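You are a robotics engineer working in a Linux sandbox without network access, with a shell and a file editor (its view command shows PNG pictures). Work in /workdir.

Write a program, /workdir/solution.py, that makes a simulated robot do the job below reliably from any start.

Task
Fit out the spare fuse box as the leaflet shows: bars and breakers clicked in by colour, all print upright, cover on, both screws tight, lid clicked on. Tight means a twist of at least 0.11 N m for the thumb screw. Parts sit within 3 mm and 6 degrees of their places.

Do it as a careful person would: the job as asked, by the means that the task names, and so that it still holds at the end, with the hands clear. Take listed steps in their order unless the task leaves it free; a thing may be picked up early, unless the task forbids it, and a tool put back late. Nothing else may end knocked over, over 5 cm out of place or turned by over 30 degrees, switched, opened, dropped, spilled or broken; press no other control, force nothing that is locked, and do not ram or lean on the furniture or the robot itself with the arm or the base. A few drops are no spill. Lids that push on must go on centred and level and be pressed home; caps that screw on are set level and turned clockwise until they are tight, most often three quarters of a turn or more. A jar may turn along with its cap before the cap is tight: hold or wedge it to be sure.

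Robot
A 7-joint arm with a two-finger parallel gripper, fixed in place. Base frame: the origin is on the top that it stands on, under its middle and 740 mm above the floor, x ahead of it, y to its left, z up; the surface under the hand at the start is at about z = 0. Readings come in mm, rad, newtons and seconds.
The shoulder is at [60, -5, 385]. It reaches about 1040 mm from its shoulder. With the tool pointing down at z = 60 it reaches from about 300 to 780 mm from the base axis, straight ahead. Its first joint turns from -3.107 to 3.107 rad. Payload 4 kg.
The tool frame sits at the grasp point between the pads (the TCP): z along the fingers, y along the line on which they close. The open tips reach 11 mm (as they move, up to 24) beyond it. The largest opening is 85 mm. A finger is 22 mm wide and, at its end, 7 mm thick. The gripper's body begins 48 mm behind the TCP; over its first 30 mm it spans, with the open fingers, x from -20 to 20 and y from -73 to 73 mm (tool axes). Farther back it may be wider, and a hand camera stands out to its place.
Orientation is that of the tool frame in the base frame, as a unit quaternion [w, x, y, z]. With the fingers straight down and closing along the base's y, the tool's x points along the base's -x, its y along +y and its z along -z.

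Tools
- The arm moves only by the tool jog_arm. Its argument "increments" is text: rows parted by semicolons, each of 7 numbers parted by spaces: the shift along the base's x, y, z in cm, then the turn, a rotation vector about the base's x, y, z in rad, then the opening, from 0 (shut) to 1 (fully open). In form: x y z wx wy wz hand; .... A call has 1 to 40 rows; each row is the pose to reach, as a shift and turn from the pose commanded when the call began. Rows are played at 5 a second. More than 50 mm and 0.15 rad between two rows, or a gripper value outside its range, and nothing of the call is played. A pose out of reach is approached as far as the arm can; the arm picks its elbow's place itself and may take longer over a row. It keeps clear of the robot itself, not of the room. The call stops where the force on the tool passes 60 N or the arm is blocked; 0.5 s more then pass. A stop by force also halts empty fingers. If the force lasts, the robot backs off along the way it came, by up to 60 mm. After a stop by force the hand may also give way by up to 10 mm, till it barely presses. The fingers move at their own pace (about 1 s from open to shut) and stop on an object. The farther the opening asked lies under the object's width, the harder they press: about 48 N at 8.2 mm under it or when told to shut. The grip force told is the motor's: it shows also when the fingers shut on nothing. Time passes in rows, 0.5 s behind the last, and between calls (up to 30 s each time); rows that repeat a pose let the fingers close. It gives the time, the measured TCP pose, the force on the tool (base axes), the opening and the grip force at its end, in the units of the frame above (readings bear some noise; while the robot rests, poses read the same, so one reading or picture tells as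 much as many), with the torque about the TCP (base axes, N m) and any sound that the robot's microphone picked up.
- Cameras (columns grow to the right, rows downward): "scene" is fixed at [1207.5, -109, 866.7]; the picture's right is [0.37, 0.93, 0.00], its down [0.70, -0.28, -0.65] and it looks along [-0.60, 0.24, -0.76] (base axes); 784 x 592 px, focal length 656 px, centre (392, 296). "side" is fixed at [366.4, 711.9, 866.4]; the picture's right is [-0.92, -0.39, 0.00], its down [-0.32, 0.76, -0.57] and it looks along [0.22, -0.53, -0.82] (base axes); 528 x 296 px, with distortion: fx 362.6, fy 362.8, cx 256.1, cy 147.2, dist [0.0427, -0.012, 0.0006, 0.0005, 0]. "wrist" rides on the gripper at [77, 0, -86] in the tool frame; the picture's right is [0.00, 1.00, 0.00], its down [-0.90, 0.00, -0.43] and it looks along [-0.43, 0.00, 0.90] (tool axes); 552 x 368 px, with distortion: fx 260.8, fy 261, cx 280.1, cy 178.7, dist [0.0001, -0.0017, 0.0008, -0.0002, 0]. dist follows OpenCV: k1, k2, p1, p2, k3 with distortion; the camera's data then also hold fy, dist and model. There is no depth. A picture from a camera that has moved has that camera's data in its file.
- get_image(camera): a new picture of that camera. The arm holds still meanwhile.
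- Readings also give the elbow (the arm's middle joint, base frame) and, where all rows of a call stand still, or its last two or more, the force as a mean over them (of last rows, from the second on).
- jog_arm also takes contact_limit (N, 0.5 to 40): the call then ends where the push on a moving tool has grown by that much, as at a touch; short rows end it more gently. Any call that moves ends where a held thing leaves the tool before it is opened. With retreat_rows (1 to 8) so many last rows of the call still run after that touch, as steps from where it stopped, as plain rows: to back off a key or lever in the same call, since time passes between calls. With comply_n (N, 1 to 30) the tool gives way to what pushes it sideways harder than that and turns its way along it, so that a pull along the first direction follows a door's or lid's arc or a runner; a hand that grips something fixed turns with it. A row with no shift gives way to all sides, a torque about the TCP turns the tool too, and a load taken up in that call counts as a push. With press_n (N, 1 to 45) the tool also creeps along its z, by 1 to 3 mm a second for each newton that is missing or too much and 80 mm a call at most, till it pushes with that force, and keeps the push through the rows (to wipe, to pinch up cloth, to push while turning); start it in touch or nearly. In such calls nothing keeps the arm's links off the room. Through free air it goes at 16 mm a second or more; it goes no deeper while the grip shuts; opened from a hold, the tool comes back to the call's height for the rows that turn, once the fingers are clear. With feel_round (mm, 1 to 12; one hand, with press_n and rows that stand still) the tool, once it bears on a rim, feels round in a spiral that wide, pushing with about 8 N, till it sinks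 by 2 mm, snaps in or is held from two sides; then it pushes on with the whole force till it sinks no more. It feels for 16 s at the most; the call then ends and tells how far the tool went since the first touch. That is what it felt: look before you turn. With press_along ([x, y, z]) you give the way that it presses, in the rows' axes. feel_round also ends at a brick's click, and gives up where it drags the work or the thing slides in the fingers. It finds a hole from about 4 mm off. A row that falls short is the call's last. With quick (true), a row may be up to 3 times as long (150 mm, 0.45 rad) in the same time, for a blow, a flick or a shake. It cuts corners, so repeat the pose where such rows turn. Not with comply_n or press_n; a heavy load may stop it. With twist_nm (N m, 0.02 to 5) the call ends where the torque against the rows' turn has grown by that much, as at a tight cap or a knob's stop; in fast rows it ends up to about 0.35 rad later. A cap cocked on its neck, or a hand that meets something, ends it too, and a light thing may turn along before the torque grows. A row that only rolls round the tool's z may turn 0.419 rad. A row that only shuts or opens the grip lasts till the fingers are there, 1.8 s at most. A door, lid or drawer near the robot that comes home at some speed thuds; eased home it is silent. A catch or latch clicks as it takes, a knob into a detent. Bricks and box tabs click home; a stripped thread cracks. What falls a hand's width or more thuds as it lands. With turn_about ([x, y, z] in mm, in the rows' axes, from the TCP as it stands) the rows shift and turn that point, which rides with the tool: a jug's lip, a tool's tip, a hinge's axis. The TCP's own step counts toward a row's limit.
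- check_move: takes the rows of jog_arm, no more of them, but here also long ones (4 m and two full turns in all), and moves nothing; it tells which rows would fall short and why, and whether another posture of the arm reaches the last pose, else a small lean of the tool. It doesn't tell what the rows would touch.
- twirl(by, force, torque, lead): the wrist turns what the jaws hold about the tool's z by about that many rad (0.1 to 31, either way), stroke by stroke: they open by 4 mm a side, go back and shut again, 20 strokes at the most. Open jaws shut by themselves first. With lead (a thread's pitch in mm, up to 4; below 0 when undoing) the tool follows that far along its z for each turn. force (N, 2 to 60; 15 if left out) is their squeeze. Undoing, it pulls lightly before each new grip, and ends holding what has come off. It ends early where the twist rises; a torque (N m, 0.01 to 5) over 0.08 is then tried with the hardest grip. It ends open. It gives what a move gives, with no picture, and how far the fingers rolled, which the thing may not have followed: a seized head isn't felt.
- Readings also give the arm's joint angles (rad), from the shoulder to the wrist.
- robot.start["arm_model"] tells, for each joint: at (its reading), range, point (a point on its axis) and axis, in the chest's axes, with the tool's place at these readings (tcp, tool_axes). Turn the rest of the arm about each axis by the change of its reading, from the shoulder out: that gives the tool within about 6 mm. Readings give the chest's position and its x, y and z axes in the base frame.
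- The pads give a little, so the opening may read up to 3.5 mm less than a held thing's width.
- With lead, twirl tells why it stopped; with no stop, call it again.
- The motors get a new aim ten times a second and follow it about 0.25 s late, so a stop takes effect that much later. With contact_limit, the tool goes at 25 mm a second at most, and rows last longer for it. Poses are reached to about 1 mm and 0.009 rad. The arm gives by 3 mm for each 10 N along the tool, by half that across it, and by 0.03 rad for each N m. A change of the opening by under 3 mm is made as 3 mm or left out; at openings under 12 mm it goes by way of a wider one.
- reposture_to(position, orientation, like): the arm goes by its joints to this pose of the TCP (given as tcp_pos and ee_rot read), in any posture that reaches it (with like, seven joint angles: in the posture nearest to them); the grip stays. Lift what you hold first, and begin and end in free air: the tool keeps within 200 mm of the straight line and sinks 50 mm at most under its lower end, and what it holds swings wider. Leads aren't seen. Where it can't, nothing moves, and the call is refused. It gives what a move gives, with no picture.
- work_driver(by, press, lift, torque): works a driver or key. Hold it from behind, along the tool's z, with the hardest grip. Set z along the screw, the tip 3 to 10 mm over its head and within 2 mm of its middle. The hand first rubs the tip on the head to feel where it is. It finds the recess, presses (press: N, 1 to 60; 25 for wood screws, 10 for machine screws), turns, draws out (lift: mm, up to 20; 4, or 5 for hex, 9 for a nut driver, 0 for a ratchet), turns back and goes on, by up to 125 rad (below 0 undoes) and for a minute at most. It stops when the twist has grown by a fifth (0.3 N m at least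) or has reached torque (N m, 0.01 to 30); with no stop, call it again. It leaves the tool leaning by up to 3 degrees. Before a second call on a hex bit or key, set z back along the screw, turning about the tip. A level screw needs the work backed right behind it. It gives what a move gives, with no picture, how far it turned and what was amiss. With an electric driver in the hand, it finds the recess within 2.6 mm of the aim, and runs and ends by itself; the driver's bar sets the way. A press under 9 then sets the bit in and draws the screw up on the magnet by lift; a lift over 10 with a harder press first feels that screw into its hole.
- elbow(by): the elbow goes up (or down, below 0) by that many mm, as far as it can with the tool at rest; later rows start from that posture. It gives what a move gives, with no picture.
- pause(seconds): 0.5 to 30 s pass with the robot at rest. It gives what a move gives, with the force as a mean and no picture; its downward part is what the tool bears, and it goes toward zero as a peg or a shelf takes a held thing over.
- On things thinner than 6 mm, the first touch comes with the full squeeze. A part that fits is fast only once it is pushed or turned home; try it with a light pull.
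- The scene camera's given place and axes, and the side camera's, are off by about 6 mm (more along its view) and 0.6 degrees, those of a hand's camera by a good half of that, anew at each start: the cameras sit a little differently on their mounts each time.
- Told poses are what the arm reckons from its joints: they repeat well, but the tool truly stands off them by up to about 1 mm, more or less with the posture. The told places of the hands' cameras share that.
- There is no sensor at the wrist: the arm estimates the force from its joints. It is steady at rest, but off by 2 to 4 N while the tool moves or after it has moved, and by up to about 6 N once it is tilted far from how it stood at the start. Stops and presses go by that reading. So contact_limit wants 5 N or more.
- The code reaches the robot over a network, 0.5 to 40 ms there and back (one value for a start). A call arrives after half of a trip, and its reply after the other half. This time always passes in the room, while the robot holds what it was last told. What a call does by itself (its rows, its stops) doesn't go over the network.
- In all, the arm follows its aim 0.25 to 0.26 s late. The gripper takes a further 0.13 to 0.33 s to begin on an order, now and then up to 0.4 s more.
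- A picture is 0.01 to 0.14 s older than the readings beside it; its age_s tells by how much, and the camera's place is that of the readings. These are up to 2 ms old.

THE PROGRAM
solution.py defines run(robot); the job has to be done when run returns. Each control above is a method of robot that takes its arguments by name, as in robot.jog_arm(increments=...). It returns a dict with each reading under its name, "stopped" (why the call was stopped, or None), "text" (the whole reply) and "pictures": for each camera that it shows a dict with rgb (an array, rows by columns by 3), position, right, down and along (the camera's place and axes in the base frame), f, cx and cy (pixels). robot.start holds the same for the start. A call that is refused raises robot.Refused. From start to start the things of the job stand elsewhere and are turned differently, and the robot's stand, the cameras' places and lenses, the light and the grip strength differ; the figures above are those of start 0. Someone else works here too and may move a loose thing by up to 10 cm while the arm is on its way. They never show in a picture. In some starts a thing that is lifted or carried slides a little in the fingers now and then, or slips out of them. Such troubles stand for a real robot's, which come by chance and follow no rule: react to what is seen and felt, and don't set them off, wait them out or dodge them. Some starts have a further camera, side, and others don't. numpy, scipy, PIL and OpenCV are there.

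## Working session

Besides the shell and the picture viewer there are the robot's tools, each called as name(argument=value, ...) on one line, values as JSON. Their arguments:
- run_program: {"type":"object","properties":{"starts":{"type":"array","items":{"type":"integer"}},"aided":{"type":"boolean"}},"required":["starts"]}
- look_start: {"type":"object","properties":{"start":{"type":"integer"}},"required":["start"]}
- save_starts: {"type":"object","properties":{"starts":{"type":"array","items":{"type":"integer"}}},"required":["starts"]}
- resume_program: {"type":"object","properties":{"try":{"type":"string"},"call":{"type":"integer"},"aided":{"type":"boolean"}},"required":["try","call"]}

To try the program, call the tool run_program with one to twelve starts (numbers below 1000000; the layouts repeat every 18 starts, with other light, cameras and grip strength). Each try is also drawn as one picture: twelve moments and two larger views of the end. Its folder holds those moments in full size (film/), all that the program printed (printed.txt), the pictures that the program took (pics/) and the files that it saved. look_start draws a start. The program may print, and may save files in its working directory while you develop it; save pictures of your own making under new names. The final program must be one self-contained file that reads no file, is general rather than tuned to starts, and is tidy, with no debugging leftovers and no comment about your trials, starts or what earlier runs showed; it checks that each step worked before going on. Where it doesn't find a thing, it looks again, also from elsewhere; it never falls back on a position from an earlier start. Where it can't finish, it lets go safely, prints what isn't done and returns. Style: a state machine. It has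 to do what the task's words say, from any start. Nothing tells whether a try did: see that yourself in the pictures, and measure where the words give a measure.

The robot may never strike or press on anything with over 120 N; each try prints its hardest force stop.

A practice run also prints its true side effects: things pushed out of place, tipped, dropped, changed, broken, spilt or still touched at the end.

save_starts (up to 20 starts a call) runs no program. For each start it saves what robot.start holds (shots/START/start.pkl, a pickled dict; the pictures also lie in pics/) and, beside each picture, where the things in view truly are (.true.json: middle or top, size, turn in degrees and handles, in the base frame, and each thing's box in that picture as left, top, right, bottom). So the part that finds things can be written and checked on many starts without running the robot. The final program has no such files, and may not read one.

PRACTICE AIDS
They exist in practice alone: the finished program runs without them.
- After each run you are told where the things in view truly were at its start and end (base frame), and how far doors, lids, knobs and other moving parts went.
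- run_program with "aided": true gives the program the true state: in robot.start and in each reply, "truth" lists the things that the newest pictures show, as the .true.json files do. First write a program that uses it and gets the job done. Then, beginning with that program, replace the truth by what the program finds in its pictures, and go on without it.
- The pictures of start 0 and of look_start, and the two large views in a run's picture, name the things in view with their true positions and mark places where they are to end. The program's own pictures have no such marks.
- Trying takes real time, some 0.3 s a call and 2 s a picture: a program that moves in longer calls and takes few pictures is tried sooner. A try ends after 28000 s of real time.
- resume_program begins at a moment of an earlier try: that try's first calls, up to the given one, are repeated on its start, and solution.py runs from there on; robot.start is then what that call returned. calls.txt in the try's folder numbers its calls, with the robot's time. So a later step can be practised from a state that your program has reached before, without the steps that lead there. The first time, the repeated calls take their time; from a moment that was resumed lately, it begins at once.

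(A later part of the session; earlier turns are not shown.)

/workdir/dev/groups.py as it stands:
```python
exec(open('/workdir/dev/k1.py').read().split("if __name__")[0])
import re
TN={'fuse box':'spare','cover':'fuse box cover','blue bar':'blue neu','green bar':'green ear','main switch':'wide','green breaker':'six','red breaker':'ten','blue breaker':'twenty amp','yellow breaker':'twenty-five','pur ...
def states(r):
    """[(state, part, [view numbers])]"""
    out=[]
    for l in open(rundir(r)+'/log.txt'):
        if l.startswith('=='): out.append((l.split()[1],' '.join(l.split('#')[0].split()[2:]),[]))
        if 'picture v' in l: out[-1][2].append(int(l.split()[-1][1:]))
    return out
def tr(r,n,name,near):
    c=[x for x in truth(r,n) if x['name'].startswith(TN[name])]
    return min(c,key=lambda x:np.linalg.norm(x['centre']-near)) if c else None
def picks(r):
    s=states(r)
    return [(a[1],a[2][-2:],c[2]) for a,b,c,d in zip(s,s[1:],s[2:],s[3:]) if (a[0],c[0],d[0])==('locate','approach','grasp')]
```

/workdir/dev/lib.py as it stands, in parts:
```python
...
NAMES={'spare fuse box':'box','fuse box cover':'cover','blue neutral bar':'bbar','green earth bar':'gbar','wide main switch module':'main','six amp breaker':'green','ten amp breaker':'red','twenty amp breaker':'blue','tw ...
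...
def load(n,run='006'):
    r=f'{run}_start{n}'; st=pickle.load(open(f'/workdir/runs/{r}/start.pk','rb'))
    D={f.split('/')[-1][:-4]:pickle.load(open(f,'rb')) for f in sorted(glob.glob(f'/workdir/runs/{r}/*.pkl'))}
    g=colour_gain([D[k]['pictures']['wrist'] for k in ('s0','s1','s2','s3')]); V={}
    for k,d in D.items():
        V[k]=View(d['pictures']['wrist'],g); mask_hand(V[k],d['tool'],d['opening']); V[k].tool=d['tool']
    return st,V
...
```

View /workdir/runs/033_start73/film.png

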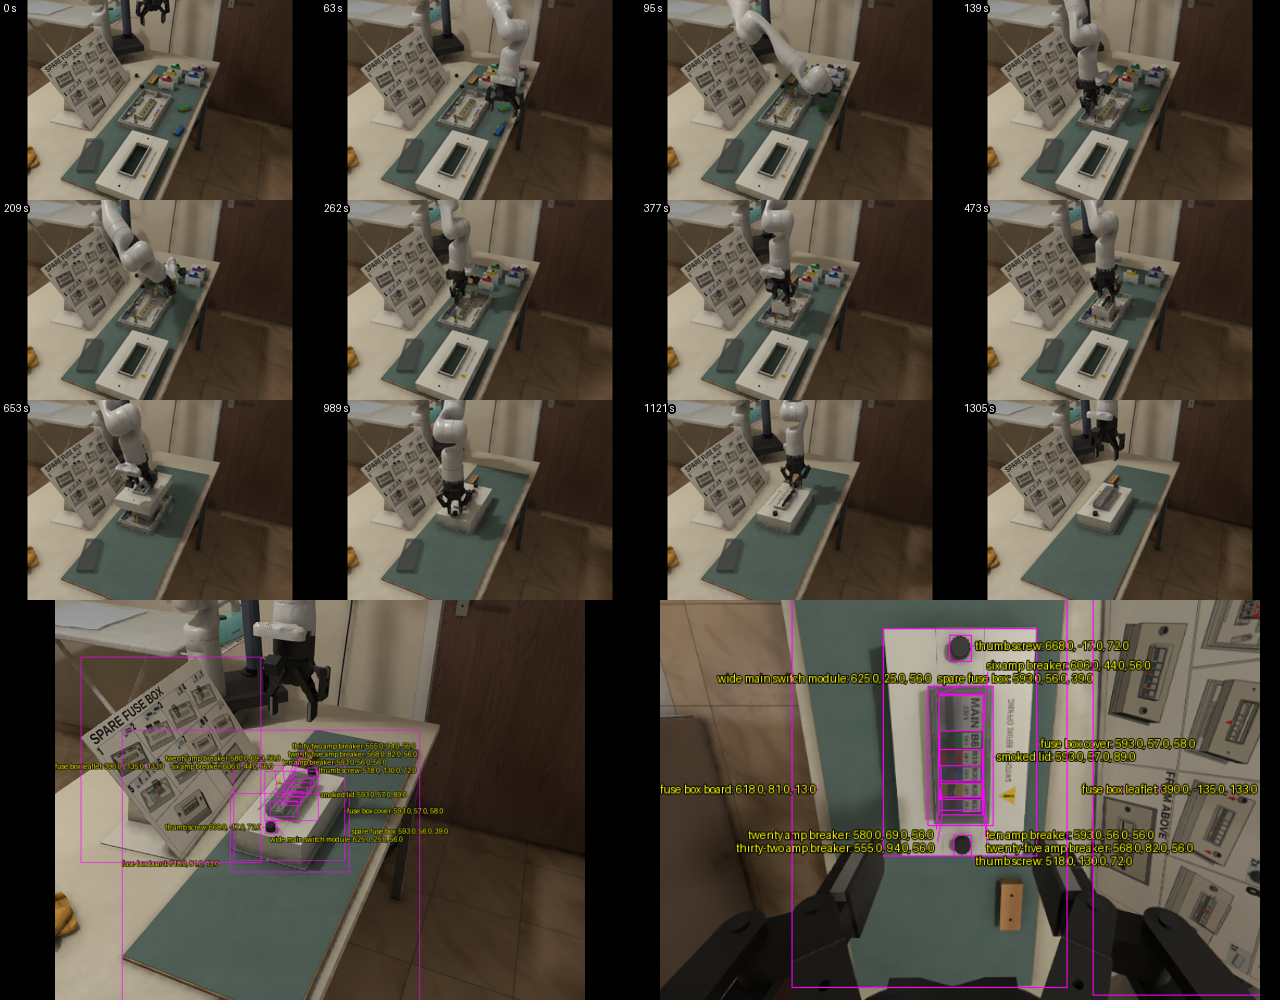

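```bash
cd /workdir; cat dev/hook.py; cat dev/lib.py; cat dev/g8.py
```

```text
# ---- development hooks ----
import pickle, time, traceback
np.set_printoptions(precision=2, suppress=True, linewidth=200)
LOG = open('log.txt', 'w')
DEV = dict(calls=0, pics=0, job=None, t0=time.time())
def log(*a): print(*a, file=LOG, flush=True)
def show(T): return 'None' if T is None else f"{np.round(T[:3,3],1)} rpy {np.round(Rotation.from_matrix(T[:3,:3]).as_euler('xyz',degrees=True),1)}"
KNOWN = {'mean force', "joints allow a turn about the tool's z of", 'stopped', 'text', 'clock', 'tcp_pos', 'ee_rot', 'force', 'torque', 'gripper_width', 'grasp_force', 'joint angles', 'elbow', 'chest position', 'chest axes', 'truth', 'pictures'}
_call = Arm.call
def call(self, name, **k):
    r = _call(self, name, **k); DEV['calls'] += 1
    o = ' '.join(f'{a[:5]}={b}' for a, b in k.items() if a not in ('increments', 'like', 'position', 'orientation', 'press_along'))
    extra = [l for l in r['text'].split('\n') if l.split(':')[0] not in KNOWN]
    log(f"   #{DEV['calls']} t={r['clock']:.0f} {name[:5]}x{k.get('increments','').count(';')+1} {o or ''} -> {np.array(r['tcp_pos'])} F{np.array(r['force'])} w{r['gripper_width']}", (r['stopped'] or '')[:int(60 if name == 'jog_arm' else 400)], [e for e in extra if e != r['stopped']] or '')
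    return r
Arm.call = call
_picture = Eye.picture
def picture(self, camera):
    DEV['calls'] += 1
    r = self.arm.robot.get_image(camera=camera); DEV['truth'] = r.get('truth')
    return r['pictures'][camera]
Eye.picture = picture
def snapshot(job):
    b = job.bench
    return dict(board=b.board, leaflet=b.leaflet, poses=[t.pose for t in b.things], fitted=[t.fitted for t in b.things], gain=job.eye.gain, mount=job.eye.mount, told=job.eye.told,
                held=job.held, gripped=job.gripped, part=None if job.part is None else b.things.index(job.part), plan=None if job.plan is None else tuple(job.plan), asked=job.arm.asked, calls=DEV['calls'], joints=job.arm.joints, tool=job.arm.tool, opening=job.arm.opening, reading={k: v for k, v in job.arm.reading.items() if k not in ('pictures', 'text')}, extra={k: v for k, v in vars(job).items() if k in ('picks', 'turned', 'tight')}, setbacks=[t.setbacks for t in b.things])
_look = Eye.look
def look(self, *a):
    v = _look(self, *a); DEV['pics'] += 1
    p = dict(v.picture); p['rgb'] = cv2.imencode('.png', p['rgb'])[1]
    pickle.dump(dict(picture=p, truth=DEV.get('truth'), **snapshot(DEV['job'])), open(f"v{DEV['pics']:03d}.pk", 'wb')); log(f"   #{DEV['calls']} picture v{DEV['pics']:03d}")
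    return v
Eye.look = look
def traced(cls, name, fmt):
    f = getattr(cls, name)
    def g(self, *a, **k):
        t = time.process_time(); before = getattr(a[0], 'pose', None) if a else None
        r = f(self, *a, **k); log('  ', name, fmt(self, a, r, before), f'({time.process_time()-t:.1f}s)'); return r
    setattr(cls, name, g)
def moved_by(a, b): return '' if a is None or b is None else 'moved %s %.1fdeg' % (b[:3, 3] - a[:3, 3], gap(a, b)[1] / DEG)
traced(Eye, 'refit', lambda s, a, r, b: f'{a[0].name} x{len(a[1])} {r.score:.2f} n{r.count:.0f} {moved_by(b, r.pose)}')
traced(Eye, 'track', lambda s, a, r, b: f'{a[0].name} {r} {moved_by(b, a[0].pose)} {true_err(a[0], a[0].pose, s.arm.tool)}')
traced(Eye, 'find', lambda s, a, r, b: f'{a[0].name} {r} {show(a[0].pose)} {moved_by(b, a[0].pose)}')
NAMES = {'fuse box': 'spare', 'cover': 'fuse box cover', 'blue bar': 'blue neu', 'green bar': 'green ear', 'main switch': 'wide', 'green breaker': 'six', 'red breaker': 'ten', 'blue breaker': 'twenty amp', 'yellow breaker': 'twenty-five', 'purple breaker': 'thirty', 'left screw': 'thumb', 'right screw': 'thumb', 'lid': 'smoked'}
def true_err(thing, frame, tool):
    t = DEV.get('truth'); t = t.get('things') if isinstance(t, dict) else t
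    m = apply(frame, thing.shape.middle)
    c = [x for x in t or [] if x['name'].startswith(NAMES[thing.name]) and 'centre' in x]
    if not c: return ''
    c = min(c, key=lambda x: np.linalg.norm(x['centre'] - m))
    return f"TRUE {np.round(apply(inverse(tool), c['centre']), 1)} err {np.round((m - c['centre']) @ tool[:3, :3], 1)} tilt {c.get('tilt')}/{np.arccos(min(1, frame[2, 2])) / DEG:.0f} "
traced(Eye, 'glance', lambda s, a, r, b: r)
import warnings, resource; warnings.simplefilter('ignore')
traced(Eye, 'in_hand', lambda s, a, r, b: f'{true_err(a[0], r[0].pose, s.arm.tool)}{"SLID " * r[1]}{r[0].score:.2f} n{r[0].count:.0f} intool {moved_by(inverse(s.arm.tool) @ b, inverse(s.arm.tool) @ r[0].pose)} inbox {show(inverse(s.bench.box.pose) @ r[0].pose) if s.bench.box.pose is not None else None}')
traced(Planner, 'plan', lambda s, a, r, b: 'None' if r is None else f'final={r.final} w={r.width} tool {show(r.tool)} lean {np.arccos(-(b @ r.tool)[2, 2]) / DEG:.0f}>{np.arccos(min(1, -(r.goal @ r.tool)[2, 2])) / DEG:.0f} goal {show(r.goal)}')
STATES = 'find_board find_leaflet survey choose locate reach shove approach grasp set_down bring find_box seat press poke reseat check note tighten recover give_up release finish'.split()
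def as_state(name):
    f = getattr(Job, name)
    def g(self):
        log(f"== {name} {self.part.name if self.part else ''} #{DEV['calls']} t={self.arm.reading['clock']:.0f} real={time.time()-DEV['t0']:.0f}" + (f" cpu={time.process_time():.0f} mem={resource.getrusage(0).ru_maxrss >> 10}" if name in ('note', 'finish') else ''))
        pickle.dump(snapshot(self), open(f"s{DEV['calls']:04d}_{name}.pk", 'wb'))
        return f(self)
    g.__name__ = name; setattr(Job, name, g)
for _n in STATES: as_state(_n)
def restore(job, s):
    b = job.bench; b.board, b.leaflet = s['board'], s['leaflet']
    for t, p, f in zip(b.things, s['poses'], s['fitted']): t.pose, t.fitted = p, f
    job.eye.gain, job.eye.mount, job.eye.told = s['gain'], s['mount'], s['told']; job.held = s['held']; job.gripped = s.get('gripped', s['held']); job.arm.asked = s['asked']
    b.box.fitted = job.eye.calibrated = b.box.pose is not None; b.box.fitted = True; vars(job).update(s.get('extra', {}))
    job.part = None if s['part'] is None else b.things[s['part']]; job.plan = s['plan'] and Plan(*(tuple(s['plan']) + (0,) * 3)[:len(Plan._fields)]); DEV['calls'] = s['calls']
RESUME = None
class Proxy:
    def __init__(self, robot, start): self._r, self.start = robot, start
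    def __getattr__(self, n): return getattr(self._r, n)
def run(robot):
    if RESUME:
        start, snap, pic, calls = pickle.loads(RESUME)
        now = robot.start
        robot = Proxy(robot, dict(start, pictures={'wrist': dict(pic, rgb=np.zeros((20, 20, 3), np.uint8))}))
    job = DEV['job'] = Job(robot)
    if RESUME:
        restore(job, snap); job.arm.reading = now if 'tcp_pos' in now else snap['reading']; DEV['calls'] = calls
    pickle.dump({k: v for k, v in robot.start.items() if k != 'pictures'}, open('start.pk', 'wb'))
    try: main(job)
    except Exception: log(traceback.format_exc()); print(traceback.format_exc()[-400:])
def main(job): job.run(job.find_board)
_after = Job.after
def after(self, trouble, state):
    log('!! TROUBLE', self.part.name, trouble, '' if isinstance(trouble, Trouble) else 'EXC ' + traceback.format_exc()); return _after(self, trouble, state)
Job.after = after
_fl = find_leaflet
def find_leaflet(*a):
    r = _fl(*a); log('   leaflet', round(r.score, 2), show(r.pose)); return r
import glob,pickle,sys,time,json
for _f in sorted(glob.glob('/workdir/src/*.py')): exec(compile(open(_f).read(),_f,'exec'))
np.set_printoptions(precision=2,suppress=True,linewidth=170)
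def draw(view,items,k=3,crop=None,others=(),rot=True,pad=25):
    im=np.clip(255*(np.clip(view.picture['rgb']/255.,0,1))**0.8,0,255).astype(np.uint8)[:,:,::-1]
    im=cv2.resize(im,None,fx=k,fy=k,interpolation=cv2.INTER_CUBIC); allp=[]
    for shape,T in items:
        o=Outline(shape,T,view,[x for x in others if x[1] is not T],3); m,w=o.misses(T,0.9); allp.append(o.pixels)
        for p,ww in zip(o.pixels,w/o.worth):
            cv2.circle(im,tuple(int(v) for v in np.round(((p+.5)*k-.5)*4)),4,(0,255,0) if ww>.4 else (0,0,255),-1,cv2.LINE_AA,2)
    if crop=='auto':
        p=np.concatenate(allp)
        crop=None if len(p)==0 else [int(max(0,p[:,0].min()-pad)),int(max(0,p[:,1].min()-pad)),int(p[:,0].max()+pad),int(p[:,1].max()+pad)]
    if crop: im=im[int(crop[1]*k):int(crop[3]*k),int(crop[0]*k):int(crop[2]*k)]
    return np.ascontiguousarray(im[::-1,::-1]) if rot else im
def mont(ims,out,cols=3,maxw=1900):
    h=max(i.shape[0] for i in ims); w=max(i.shape[1] for i in ims)
    ims=[cv2.copyMakeBorder(i,0,h-i.shape[0],0,w-i.shape[1],0) for i in ims]
    while len(ims)%cols: ims.append(ims[0]*0)
    m=np.vstack([np.hstack(ims[i:i+cols]) for i in range(0,len(ims),cols)])
    if m.shape[1]>maxw: m=cv2.resize(m,None,fx=maxw/m.shape[1],fy=maxw/m.shape[1],interpolation=cv2.INTER_AREA)
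    cv2.imwrite(out,m)
def show(T): return f"{np.round(T[:3,3],2)} rpy {np.round(Rotation.from_matrix(T[:3,:3]).as_euler('xyz',degrees=True),2)}"
FIXZ=1e-3
def dims(shape,Ts,viewsets,reach=3,others=()):
    """how far each distinct face coordinate should move"""
    keys={};rows=[]
    for i,(T,views) in enumerate(zip(Ts,viewsets)):
        for v in views:
            o=Outline(shape,T,v,others,reach); m,w=o.misses(T,1.2); S=o.slopes(T,apply(T,shape.middle)); loc=S[:,:3]@T[:3,:3]
            for p,mm,ww,s,l in zip(o.points,m,w,S,loc):
                r={('T',i,k):s[k] for k in range(6)}
                rod=[q for q in shape.rods if abs(np.hypot(p[0]-q[0],p[1]-q[1])-q[2])<.02 and q[3]-.02<p[2]<q[4]+.02]
                if rod:
                    q=rod[-1]; r[('r',round(q[2],1))]=l[:2]@unit(p[:2]-q[:2]); r[('x',abs(round(q[0],1)))]=l[0]*np.sign(q[0])
                    if min(abs(p[2]-q[3]),abs(p[2]-q[4]))<.02: r[('z',round(p[2],1))]=l[2]
                else:
                    for a in range(3):
                        if np.abs(np.r_[shape.low[:,a],shape.high[:,a]]-p[a]).min()<1e-6: r[('xyz'[a],abs(round(p[a],1)))]=l[a]*(np.sign(p[a]) if a<2 else 1)
                for k in r: keys.setdefault(k,len(keys))
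                rows.append((r,mm,ww))
    A=np.zeros((len(rows),len(keys))); b=np.array([r[1] for r in rows]); w0=np.array([r[2] for r in rows])
    for j,(r,_,_) in enumerate(rows):
        for k,v in r.items(): A[j,keys[k]]=v
    reg=np.array([[1e-3,1e-3,FIXZ,FIXZ*1e3+1,FIXZ*1e3+1,1][k[2]] if k[0]=='T' else 1. for k in keys]); w=w0
    for it in range(5):
        H=(A.T*w)@A+np.diag(reg); x=np.linalg.solve(H,(A.T*w)@b); w=w0/(1+((b-A@x)/.5)**2)
    sd=np.sqrt(np.diag(np.linalg.inv(H)))
    for a in 'xyzr': print(a,' '.join(f"{k[1]:g}>{k[1]+x[j]:.1f}"+('?' if sd[j]>.45 else '') for k,j in sorted((k,j) for k,j in keys.items() if k[0]==a) if sd[j]<.8))
def wire(im,view,boxes,k,col=(0,255,0)):
    S=grid([-1,1],[-1,1],[-1,1])
    for c,a,h in zip(*boxes):
        p=(view.project(c+(S*h)@a.T)+.5)*k-.5
        for i in range(8):
            for j in range(i):
                if (S[i]!=S[j]).sum()==1: cv2.line(im,tuple(int(x) for x in p[i]),tuple(int(x) for x in p[j]),col,1,cv2.LINE_AA)
    return im
def big(view,k,gam=0.6): return cv2.resize((255*(view.picture['rgb'][:,:,::-1]/255.)**gam).astype(np.uint8),None,fx=k,fy=k,interpolation=cv2.INTER_CUBIC)
def ld(run,n):
    d=pickle.load(open(f'/workdir/runs/{run}/{n}.pkl','rb')); d['p']=list(d['pictures'].values())[0]; return d
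NAMES={'spare fuse box':'box','fuse box cover':'cover','blue neutral bar':'bbar','green earth bar':'gbar','wide main switch module':'main','six amp breaker':'green','ten amp breaker':'red','twenty amp breaker':'blue','twenty-five amp breaker':'yellow','thirty-two amp breaker':'purple','thumb screw':'screw','smoked lid':'lid'}
RUNS=[0,1,3,4,7,9,10,14,16,17]
def load(n,run='006'):
    r=f'{run}_start{n}'; st=pickle.load(open(f'/workdir/runs/{r}/start.pk','rb'))
    D={f.split('/')[-1][:-4]:pickle.load(open(f,'rb')) for f in sorted(glob.glob(f'/workdir/runs/{r}/*.pkl'))}
    g=colour_gain([D[k]['pictures']['wrist'] for k in ('s0','s1','s2','s3')]); V={}
    for k,d in D.items():
        V[k]=View(d['pictures']['wrist'],g); mask_hand(V[k],d['tool'],d['opening']); V[k].tool=d['tool']
    return st,V
at=lambda x,y,yaw,z=10:shift(x,y,z)@turn(Z,yaw*DEG)
KD=dict(box=BOX,cover=COVER,green=BREAKERS[GREEN],red=BREAKERS[RED],blue=BREAKERS[BLUE],yellow=BREAKERS[YELLOW],purple=BREAKERS[PURPLE],bbar=BARS[BLUE],gbar=BARS[GREEN],main=MAIN,holder=HOLDER,screw=SCREW,screw2=SCREW,lid=LID)
SH={k:v.shape for k,v in KD.items()}
def variants(t,shape):
    c=shift(*t['centre'])@turn(Z,t['yaw']*DEG); m=shift(*-shape.middle); a=t['tilt']*DEG
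    if t['tilt']<3: return [c@m]
    if 'main' in t['name'] or 'breaker' in t['name']:
        return [c@turn(Z,k*np.pi/2)@turn(Y,s*a)@m for k in range(4) for s in (1,-1)]
    return [c@turn(X,s*a)@m for s in (1,-1)]
def named(truth):
    r={}
    for t in truth:
        if t['name'] in NAMES:
            k=NAMES[t['name']]; r[k+'2' if k in r else k]=t
    return r
def near_views(V,shape,T,n=4):
    p=apply(T,shape.corners); vs=[v for v in V.values() if v.sees(p).mean()>.6]
    return sorted(vs,key=lambda v:np.linalg.norm(v.eye-T[:3,3]))[:n]
Eye.refuted=[]
def rundir(r): return sorted(glob.glob(f'/workdir/runs/{r}*'))[0]
def bench_of(s):
    b=Bench(); b.board,b.leaflet=s['board'],s['leaflet']
    for t,p,f in zip(b.things,s['poses'],s['fitted']): t.pose,t.fitted=p,f
    return b
def vload(r,n):
    s=pickle.load(open(f'{rundir(r)}/v{n:03d}.pk','rb')); p=dict(s['picture']); p['rgb']=cv2.imdecode(p['rgb'],1)
    v=View(p,s['gain'],s['mount']); v.s=s; v.tool=s['tool']; v.bench=bench_of(s); v.part=None if s['part'] is None else v.bench.things[s['part']]; mask_hand(v,s['tool'],s['opening'],None if s['held'] is None else apply(s['held'],v.part.shape.corners))
    return v
def raw(v,k=2,crop=None,gam=0.7):
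    im=big(v,k,gam)
    if crop: im=im[int(crop[1]*k):int(crop[3]*k),int(crop[0]*k):int(crop[2]*k)]
    return np.ascontiguousarray(im[::-1,::-1])
def sload(r,c):
    d=rundir(r); s=pickle.load(open(sorted(glob.glob(f'{d}/s{c:04d}_*.pk'),key=__import__('os').path.getmtime)[-1],'rb')); b=bench_of(s); K=Kinematics(pickle.load(open(f'{d}/start.pk','rb')))
    return s,b,Planner(b,K),K,None if s['part'] is None else b.things[s['part']]
def follow(K,q,frames):
    Q=[]
    for target in frames:
        for _ in range(3):
            tool,points,axes=K.forward(q)
            e=np.r_[(target[:3,3]-tool[:3,3])/300,rotation_vector(target[:3,:3]@tool[:3,:3].T)]
            J=np.r_[np.cross(axes,tool[:3,3]-points).T/300,axes.T]; q=q+J.T@np.linalg.solve(J@J.T+1e-3*np.eye(6),e)
        Q.append(q)
    return np.array(Q)
exec(open('/workdir/dev/groups.py').read())
# true heights of the parts: just before the click, and the last seen
import os
for d in sorted(glob.glob('/workdir/runs/'+(sys.argv[1] if len(sys.argv)>1 else '02[789]')+'*')):
    r=os.path.basename(d); pre=[]; last={}
    for st,name,ks in states(r):
        for k in ks:
            T=truth(r,k)
            for x in T:
                if x['name'][:3] in('six','wid','ten','twe','thi','blu','gre','smo') and 'centre' in x: last[x['name']]=x['centre'][2]
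            if st=='seat':
                x=[x for x in T if x['name'].startswith(TN[name])]
                if x and 'screw' not in name: pre.append(int(x[0]['centre'][2]))
    print(r,'pre',pre,'last',[int(last[k]) for k in sorted(last)])
```

```bash
cd /workdir; head -30 runs/033_start73/calls.txt; grep -n "" runs/033_start73/calls.txt | sed -n 375,420p | cut -c1-150; cat runs/033_start73/pics/566_wrist.json; ls runs/033_start73/pics | grep png | tr '\n' ' '
```

```text
1 1.2 s jog_arm
2 1.2 s get_image
3 7.6 s reposture_to
4 7.6 s get_image
5 9.2 s jog_arm
6 9.2 s get_image
7 11.8 s jog_arm
8 11.8 s get_image
9 13.5 s jog_arm
10 13.5 s get_image
11 15.0 s jog_arm
12 15.1 s get_image
13 16.9 s jog_arm
14 16.9 s get_image
15 24.4 s jog_arm
16 24.4 s get_image
17 27.7 s jog_arm
18 27.7 s get_image
19 31.1 s jog_arm
20 31.1 s get_image
21 63.0 s jog_arm
22 63.0 s get_image
23 64.3 s elbow
24 66.8 s jog_arm
25 66.8 s get_image
26 72.6 s jog_arm
27 72.6 s get_image
28 76.0 s jog_arm
29 76.0 s get_image
30 78.6 s jog_arm
375:375 655.8 s jog_arm
376:376 655.8 s get_image
377:377 657.2 s jog_arm
378:378 661.1 s jog_arm
379:379 661.1 s get_image
380:380 662.7 s jog_arm
381:381 664.4 s jog_arm
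382:382 665.8 s elbow
383:383 667.3 s jog_arm
384:384 667.3 s get_image
385:385 668.9 s jog_arm
386:386 668.9 s get_image
387:387 673.5 s jog_arm
388:388 673.5 s get_image
389:389 674.7 s elbow
390:390 676.8 s jog_arm
391:391 676.8 s get_image
392:392 678.6 s jog_arm
393:393 678.6 s get_image
394:394 691.0 s jog_arm
395:395 691.0 s get_image
396:396 694.3 s jog_arm
397:397 694.3 s get_image
398:398 696.8 s jog_arm
399:399 696.8 s get_image
400:400 698.9 s jog_arm
401:401 701.0 s jog_arm
402:402 701.0 s get_image
403:403 707.4 s jog_arm
404:404 707.4 s get_image
405:405 709.7 s jog_arm
406:406 709.7 s get_image
407:407 711.1 s jog_arm
408:408 713.6 s jog_arm
409:409 720.4 s jog_arm
410:410 720.4 s get_image
411:411 721.7 s jog_arm
412:412 722.8 s jog_arm
413:413 724.5 s jog_arm
414:414 726.6 s elbow
415:415 728.5 s jog_arm
416:416 728.6 s get_image
417:417 730.5 s jog_arm
418:418 730.5 s get_image
419:419 733.1 s jog_arm
420:420 733.1 s get_image
{"position": [640.1, 11.6, 200.8], "right": [-0.702, -0.7121, -0.0003], "down": [-0.6776, 0.6679, 0.3079], "along": [-0.219, 0.2163, -0.9514], "f": 260.8, "cx": 280.1, "cy": 178.7, "fy": 261.0, "dist": [0.0001, -0.0017, 0.0008, -0.0002, 0], "model": "radial", "age_s": 0.107}000_scene.png 000_side.png 000_wrist.png 002_scene.png 005_wrist.png 007_wrist.png 009_wrist.png 012_wrist.png 014_wrist.png 016_wrist.png 019_wrist.png 021_wrist.png 024_wrist.png 027_wrist.png 030_wrist.png 033_wrist.png 035_wrist.png 038_wrist.png 041_wrist.png 045_wrist.png 054_wrist.png 057_wrist.png 061_wrist.png 063_wrist.png 066_wrist.png 069_wrist.png 073_wrist.png 075_wrist.png 078_wrist.png 089_wrist.png 091_wrist.png 094_wrist.png 096_wrist.png 098_wrist.png 102_wrist.png 104_wrist.png 111_wrist.png 113_wrist.png 116_wrist.png 118_wrist.png 120_wrist.png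 123_wrist.png 127_wrist.png 135_wrist.png 137_wrist.png 141_wrist.png 143_wrist.png 145_wrist.png 148_wrist.png 152_wrist.png 154_wrist.png 157_wrist.png 167_wrist.png 169_wrist.png 173_wrist.png 175_wrist.png 177_wrist.png 180_wrist.png 183_wrist.png 189_wrist.png 191_wrist.png 195_wrist.png 197_wrist.png 199_wrist.png 202_wrist.png 205_wrist.png 211_wrist.png 213_wrist.png 216_wrist.png 218_wrist.png 220_wrist.png 223_wrist.png 225_wrist.png 227_wrist.png 231_wrist.png 243_wrist.png 246_wrist.png 248_wrist.png 250_wrist.png 252_wrist.png 255_wrist.png 259_wrist.png 261_wrist.png 264_wrist.png 273_wrist.png 275_wrist.png 278_wrist.png 280_wrist.png 282_wrist.png 285_wrist.png 287_wrist.png 289_wrist.png 292_wrist.png 304_wrist.png 306_wrist.png 309_wrist.png 311_wrist.png 314_wrist.png 317_wrist.png 319_wrist.png 321_wrist.png 324_wrist.png 336_wrist.png 338_wrist.png 341_wrist.png 343_wrist.png 345_wrist.png 348_wrist.png 350_wrist.png 353_wrist.png 356_wrist.png 366_wrist.png 368_wrist.png 371_wrist.png 374_wrist.png 376_wrist.png 379_wrist.png 381_wrist.png 383_wrist.png 386_wrist.png 397_wrist.png 399_wrist.png 402_wrist.png 404_wrist.png 406_wrist.png 409_wrist.png 412_wrist.png 415_wrist.png 417_wrist.png 420_wrist.png 425_wrist.png 427_wrist.png 429_wrist.png 432_wrist.png 434_wrist.png 437_wrist.png 439_wrist.png 441_wrist.png 444_wrist.png 446_wrist.png 448_wrist.png 452_wrist.png 459_wrist.png 461_wrist.png 463_wrist.png 465_wrist.png 467_wrist.png 470_wrist.png 472_wrist.png 474_wrist.png 476_wrist.png 480_wrist.png 482_wrist.png 488_wrist.png 490_wrist.png 492_wrist.png 494_wrist.png 496_wrist.png 498_wrist.png 502_wrist.png 506_wrist.png 508_wrist.png 512_wrist.png 517_wrist.png 520_wrist.png 522_wrist.png 524_wrist.png 535_wrist.png 548_wrist.png 550_wrist.png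 552_wrist.png 554_wrist.png 556_wrist.png 559_wrist.png 561_wrist.png 563_wrist.png 566_wrist.png 
```

```bash
cd /workdir; cat dev/groups.py; cat > dev/y1.py <<'EOF'
exec(open('/workdir/dev/lib.py').read())
import os
# true yaw of cover / modules against the box at the last sight, for the aided runs
for d in sorted(glob.glob('/workdir/runs/0[23]*')):
    fs=sorted(glob.glob(d+'/v*.pk'))
    if len(fs)<60: continue
    last={}
    for f in fs[::-1][:90]:
        t=pickle.load(open(f,'rb')).get('truth'); t=t.get('things') if isinstance(t,dict) else t
        for x in t or []:
            if 'yaw' in x: last.setdefault(x['name'],x)
    if 'spare fuse box' not in last: continue
    b=last['spare fuse box']['yaw']
    print(os.path.basename(d),b,{NAMES[k]:int((v['yaw']-b+180)%360-180) for k,v in last.items() if NAMES.get(k) in('cover','main','green','red','blue','yellow','purple')}, last.get('fuse box cover',{}).get('centre'))
EOF
export OMP_NUM_THREADS=1 OPENBLAS_NUM_THREADS=1; python3 dev/y1.py
```

```text
exec(open('/workdir/dev/k1.py').read().split("if __name__")[0])
import re
TN={'fuse box':'spare','cover':'fuse box cover','blue bar':'blue neu','green bar':'green ear','main switch':'wide','green breaker':'six','red breaker':'ten','blue breaker':'twenty amp','yellow breaker':'twenty-five','purple breaker':'thirty','left screw':'thumb','right screw':'thumb','lid':'smoked'}
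def states(r):
    """[(state, part, [view numbers])]"""
    out=[]
    for l in open(rundir(r)+'/log.txt'):
        if l.startswith('=='): out.append((l.split()[1],' '.join(l.split('#')[0].split()[2:]),[]))
        if 'picture v' in l: out[-1][2].append(int(l.split()[-1][1:]))
    return out
def tr(r,n,name,near):
    c=[x for x in truth(r,n) if x['name'].startswith(TN[name])]
    return min(c,key=lambda x:np.linalg.norm(x['centre']-near)) if c else None
def picks(r):
    s=states(r)
    return [(a[1],a[2][-2:],c[2]) for a,b,c,d in zip(s,s[1:],s[2:],s[3:]) if (a[0],c[0],d[0])==('locate','approach','grasp')]
026_start0 -41.0 {'cover': 0, 'main': 0, 'green': 0, 'red': 0, 'blue': 0, 'yellow': 0, 'purple': 0} [529.0, 88.0, 58.0]
026_start10 135.0 {'cover': 1, 'main': 0, 'green': 0, 'red': 1, 'blue': 0, 'yellow': 0, 'purple': 1} [578.0, -15.0, 58.0]
026_start14 141.0 {'cover': 0, 'main': -1, 'green': -1, 'red': -1, 'blue': -1, 'yellow': 0, 'purple': 0} [528.0, 32.0, 58.0]
026_start3 -47.0 {'cover': 0, 'main': 0, 'green': 0, 'red': 0, 'blue': 0, 'yellow': 0, 'purple': 0} [602.0, -75.0, 58.0]
026_start4 -39.0 {'cover': 0, 'main': 0, 'green': 0, 'red': 0, 'blue': 0, 'yellow': 0, 'purple': 0} [547.0, -11.0, 58.0]
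026_start6 135.0 {'cover': 179, 'main': 0, 'green': 0, 'red': 0, 'blue': 0, 'yellow': 0, 'purple': 0} [864.0, -209.0, 36.0]
027_start11 135.0 {'cover': 0, 'main': -3, 'green': 0, 'red': 0, 'blue': 0, 'yellow': 0, 'purple': 0} [813.0, -120.0, 36.0]
027_start12 135.0 {'cover': 0, 'main': 0, 'green': 0, 'red': 0, 'blue': 0, 'yellow': 0, 'purple': 0} [546.0, 22.0, 58.0]
027_start13 135.0 {'cover': 0, 'main': 0, 'green': 0, 'red': 0, 'blue': 0, 'yellow': 0, 'purple': 0} [581.0, 56.0, 58.0]
027_start15 135.0 {'cover': 0, 'main': 0, 'green': 0, 'red': 0, 'blue': 0, 'yellow': 0, 'purple': 0} [545.0, 92.0, 58.0]
027_start16 135.0 {'cover': 0, 'main': 0, 'green': 0, 'red': 0, 'blue': 0, 'yellow': 0, 'purple': -1} [545.0, 22.0, 58.0]
027_start5 135.0 {'cover': 0, 'main': 0, 'green': 1, 'red': 0, 'blue': 0, 'yellow': 0, 'purple': 0} [616.0, 22.0, 58.0]
027_start7 135.0 {'cover': 0, 'main': 0, 'green': 0, 'red': 0, 'blue': 0, 'yellow': 0, 'purple': 0} [545.0, 23.0, 58.0]
027_start8 135.0 {'cover': 0, 'main': 0, 'green': 0, 'red': 0, 'blue': 0, 'yellow': 0, 'purple': 0} [546.0, 22.0, 58.0]
028_start18 -41.0 {'cover': 0, 'main': 0, 'green': 0, 'red': 0, 'blue': -1, 'yellow': 0, 'purple': 0} [529.0, 90.0, 58.0]
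028_start19 135.0 {'cover': 0, 'main': 0, 'green': 0, 'red': 0, 'blue': 0, 'yellow': 0, 'purple': 0} [593.0, 55.0, 58.0]
028_start21 -47.0 {'cover': 0, 'main': 0, 'green': 0, 'red': -1, 'blue': 0, 'yellow': 0, 'purple': 0} [602.0, -75.0, 58.0]
028_start26 135.0 {'cover': 0, 'main': 0, 'green': 0, 'red': 0, 'blue': 0, 'yellow': 0, 'purple': 0} [545.0, 20.0, 58.0]
028_start29 135.0 {'cover': 0, 'main': 0, 'green': 0, 'red': 0, 'blue': 0, 'yellow': 0, 'purple': 0} [546.0, 21.0, 58.0]
028_start35 135.0 {'cover': 0, 'main': 0, 'green': 0, 'red': 0, 'blue': 0, 'yellow': 0, 'purple': 0} [580.0, -85.0, 58.0]
029_start40 -46.0 {'cover': 0, 'main': 0, 'green': 0, 'red': 0, 'blue': 1, 'yellow': 0, 'purple': 0} [532.0, -19.0, 58.0]
029_start41 135.0 {'cover': 0, 'main': 0, 'green': 0, 'red': 0, 'blue': 0, 'yellow': 0, 'purple': 0} [616.0, 21.0, 58.0]
029_start42 135.0 {'cover': 179, 'main': 75, 'green': 0, 'red': 0, 'blue': 0, 'yellow': 0, 'purple': 0} [864.0, -209.0, 36.0]
029_start43 135.0 {'cover': 0, 'main': 0, 'green': 0, 'red': 0, 'blue': 0, 'yellow': -1, 'purple': 0} [545.0, 22.0, 58.0]
029_start45 135.0 {'cover': 0, 'main': 0, 'green': 0, 'red': 0, 'blue': 0, 'yellow': 0, 'purple': 0} [615.0, 23.0, 58.0]
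029_start46 135.0 {'cover': 0, 'main': 0, 'green': 0, 'red': 0, 'blue': 0, 'yellow': 0, 'purple': 0} [580.0, -14.0, 58.0]
029_start48 135.0 {'cover': 0, 'main': 0, 'green': 0, 'red': 0, 'blue': 0, 'yellow': 0, 'purple': 0} [546.0, 21.0, 58.0]
029_start50 141.0 {'cover': 0, 'main': 0, 'green': 0, 'red': 0, 'blue': 0, 'yellow': 0, 'purple': 0} [527.0, 33.0, 58.0]
030_start45 135.0 {'cover': 0, 'main': 0, 'green': 0, 'red': 0, 'blue': 0, 'yellow': 0, 'purple': 0} [617.0, 24.0, 58.0]
031_start51 135.0 {'cover': 0, 'main': 0, 'green': 0, 'red': 0, 'blue': 0, 'yellow': 0, 'purple': 0} [546.0, 92.0, 58.0]
031_start52 135.0 {'cover': 0, 'main': 0, 'green': 0, 'red': 0, 'blue': 0, 'yellow': 0, 'purple': 0} [546.0, 21.0, 58.0]
031_start53 135.0 {'cover': 0, 'main': 0, 'green': 0, 'red': 0, 'blue': 0, 'yellow': 0, 'purple': 0} [581.0, -85.0, 58.0]
031_start54 -41.0 {'cover': 0, 'main': 0, 'green': 0, 'red': 0, 'blue': 0, 'yellow': 0, 'purple': 0} [530.0, 89.0, 58.0]
031_start55 135.0 {'cover': 0, 'main': 0, 'green': 0, 'red': 0, 'blue': 0, 'yellow': 0, 'purple': 0} [593.0, 58.0, 58.0]
031_start57 -47.0 {'cover': 0, 'main': 0, 'green': 0, 'red': 0, 'blue': 0, 'yellow': 0, 'purple': 0} [602.0, -75.0, 58.0]
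031_start58 -39.0 {'cover': 0, 'main': 0, 'green': 0, 'red': 0, 'blue': 0, 'yellow': 0, 'purple': 0} [546.0, -11.0, 58.0]
031_start59 135.0 {'cover': 0, 'main': 0, 'green': 0, 'red': 0, 'blue': 0, 'yellow': 0, 'purple': 0} [616.0, 22.0, 58.0]
032_start60 135.0 {'cover': 0, 'main': 0, 'green': 0, 'red': 0, 'blue': 0, 'yellow': 0, 'purple': 0} [546.0, -50.0, 58.0]
032_start61 135.0 {'cover': 0, 'main': 0, 'green': 0, 'red': 0, 'blue': 0, 'yellow': 0, 'purple': 0} [545.0, 22.0, 58.0]
032_start62 135.0 {'cover': 0, 'main': 0, 'green': 0, 'red': 0, 'blue': -1, 'yellow': 0, 'purple': 0} [546.0, 21.0, 58.0]
032_start63 135.0 {'cover': 0, 'main': 0, 'green': 0, 'red': 0, 'blue': 0, 'yellow': 0, 'purple': 0} [615.0, 24.0, 58.0]
032_start64 135.0 {'cover': 0, 'main': 0, 'green': 0, 'red': 0, 'blue': 0, 'yellow': 0, 'purple': 0} [581.0, -13.0, 58.0]
032_start65 135.0 {'cover': 0, 'main': -1, 'green': 0, 'red': -1, 'blue': 0, 'yellow': 0, 'purple': 0} [544.0, 21.0, 58.0]
032_start66 135.0 {'cover': 0, 'main': 0, 'green': 0, 'red': 0, 'blue': -1, 'yellow': 0, 'purple': 0} [545.0, 21.0, 58.0]
032_start67 135.0 {'cover': 0, 'main': 0, 'green': 0, 'red': 0, 'blue': 0, 'yellow': 0, 'purple': 0} [581.0, 57.0, 58.0]
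```

```bash
cd /workdir; python3 - <<'EOF'
import cv2,numpy as np
def m(run,ns,out):
    ims=[cv2.imread(f'runs/{run}/pics/{n:03d}_wrist.png') for n in ns]
    ims=[np.ascontiguousarray((255*(i/255.)**.7).astype(np.uint8)[::-1,::-1]) for i in ims]
    for i,n in zip(ims,ns): cv2.putText(i,str(n),(5,25),0,.8,(0,255,255),2)
    cv2.imwrite(out,np.vstack([np.hstack(ims[k:k+3]) for k in range(0,len(ims),3)]))
m('033_start73',[397,399,402,404,406,409,412,415,420],'v/o.png')
EOF
```

```text
(no output)
```

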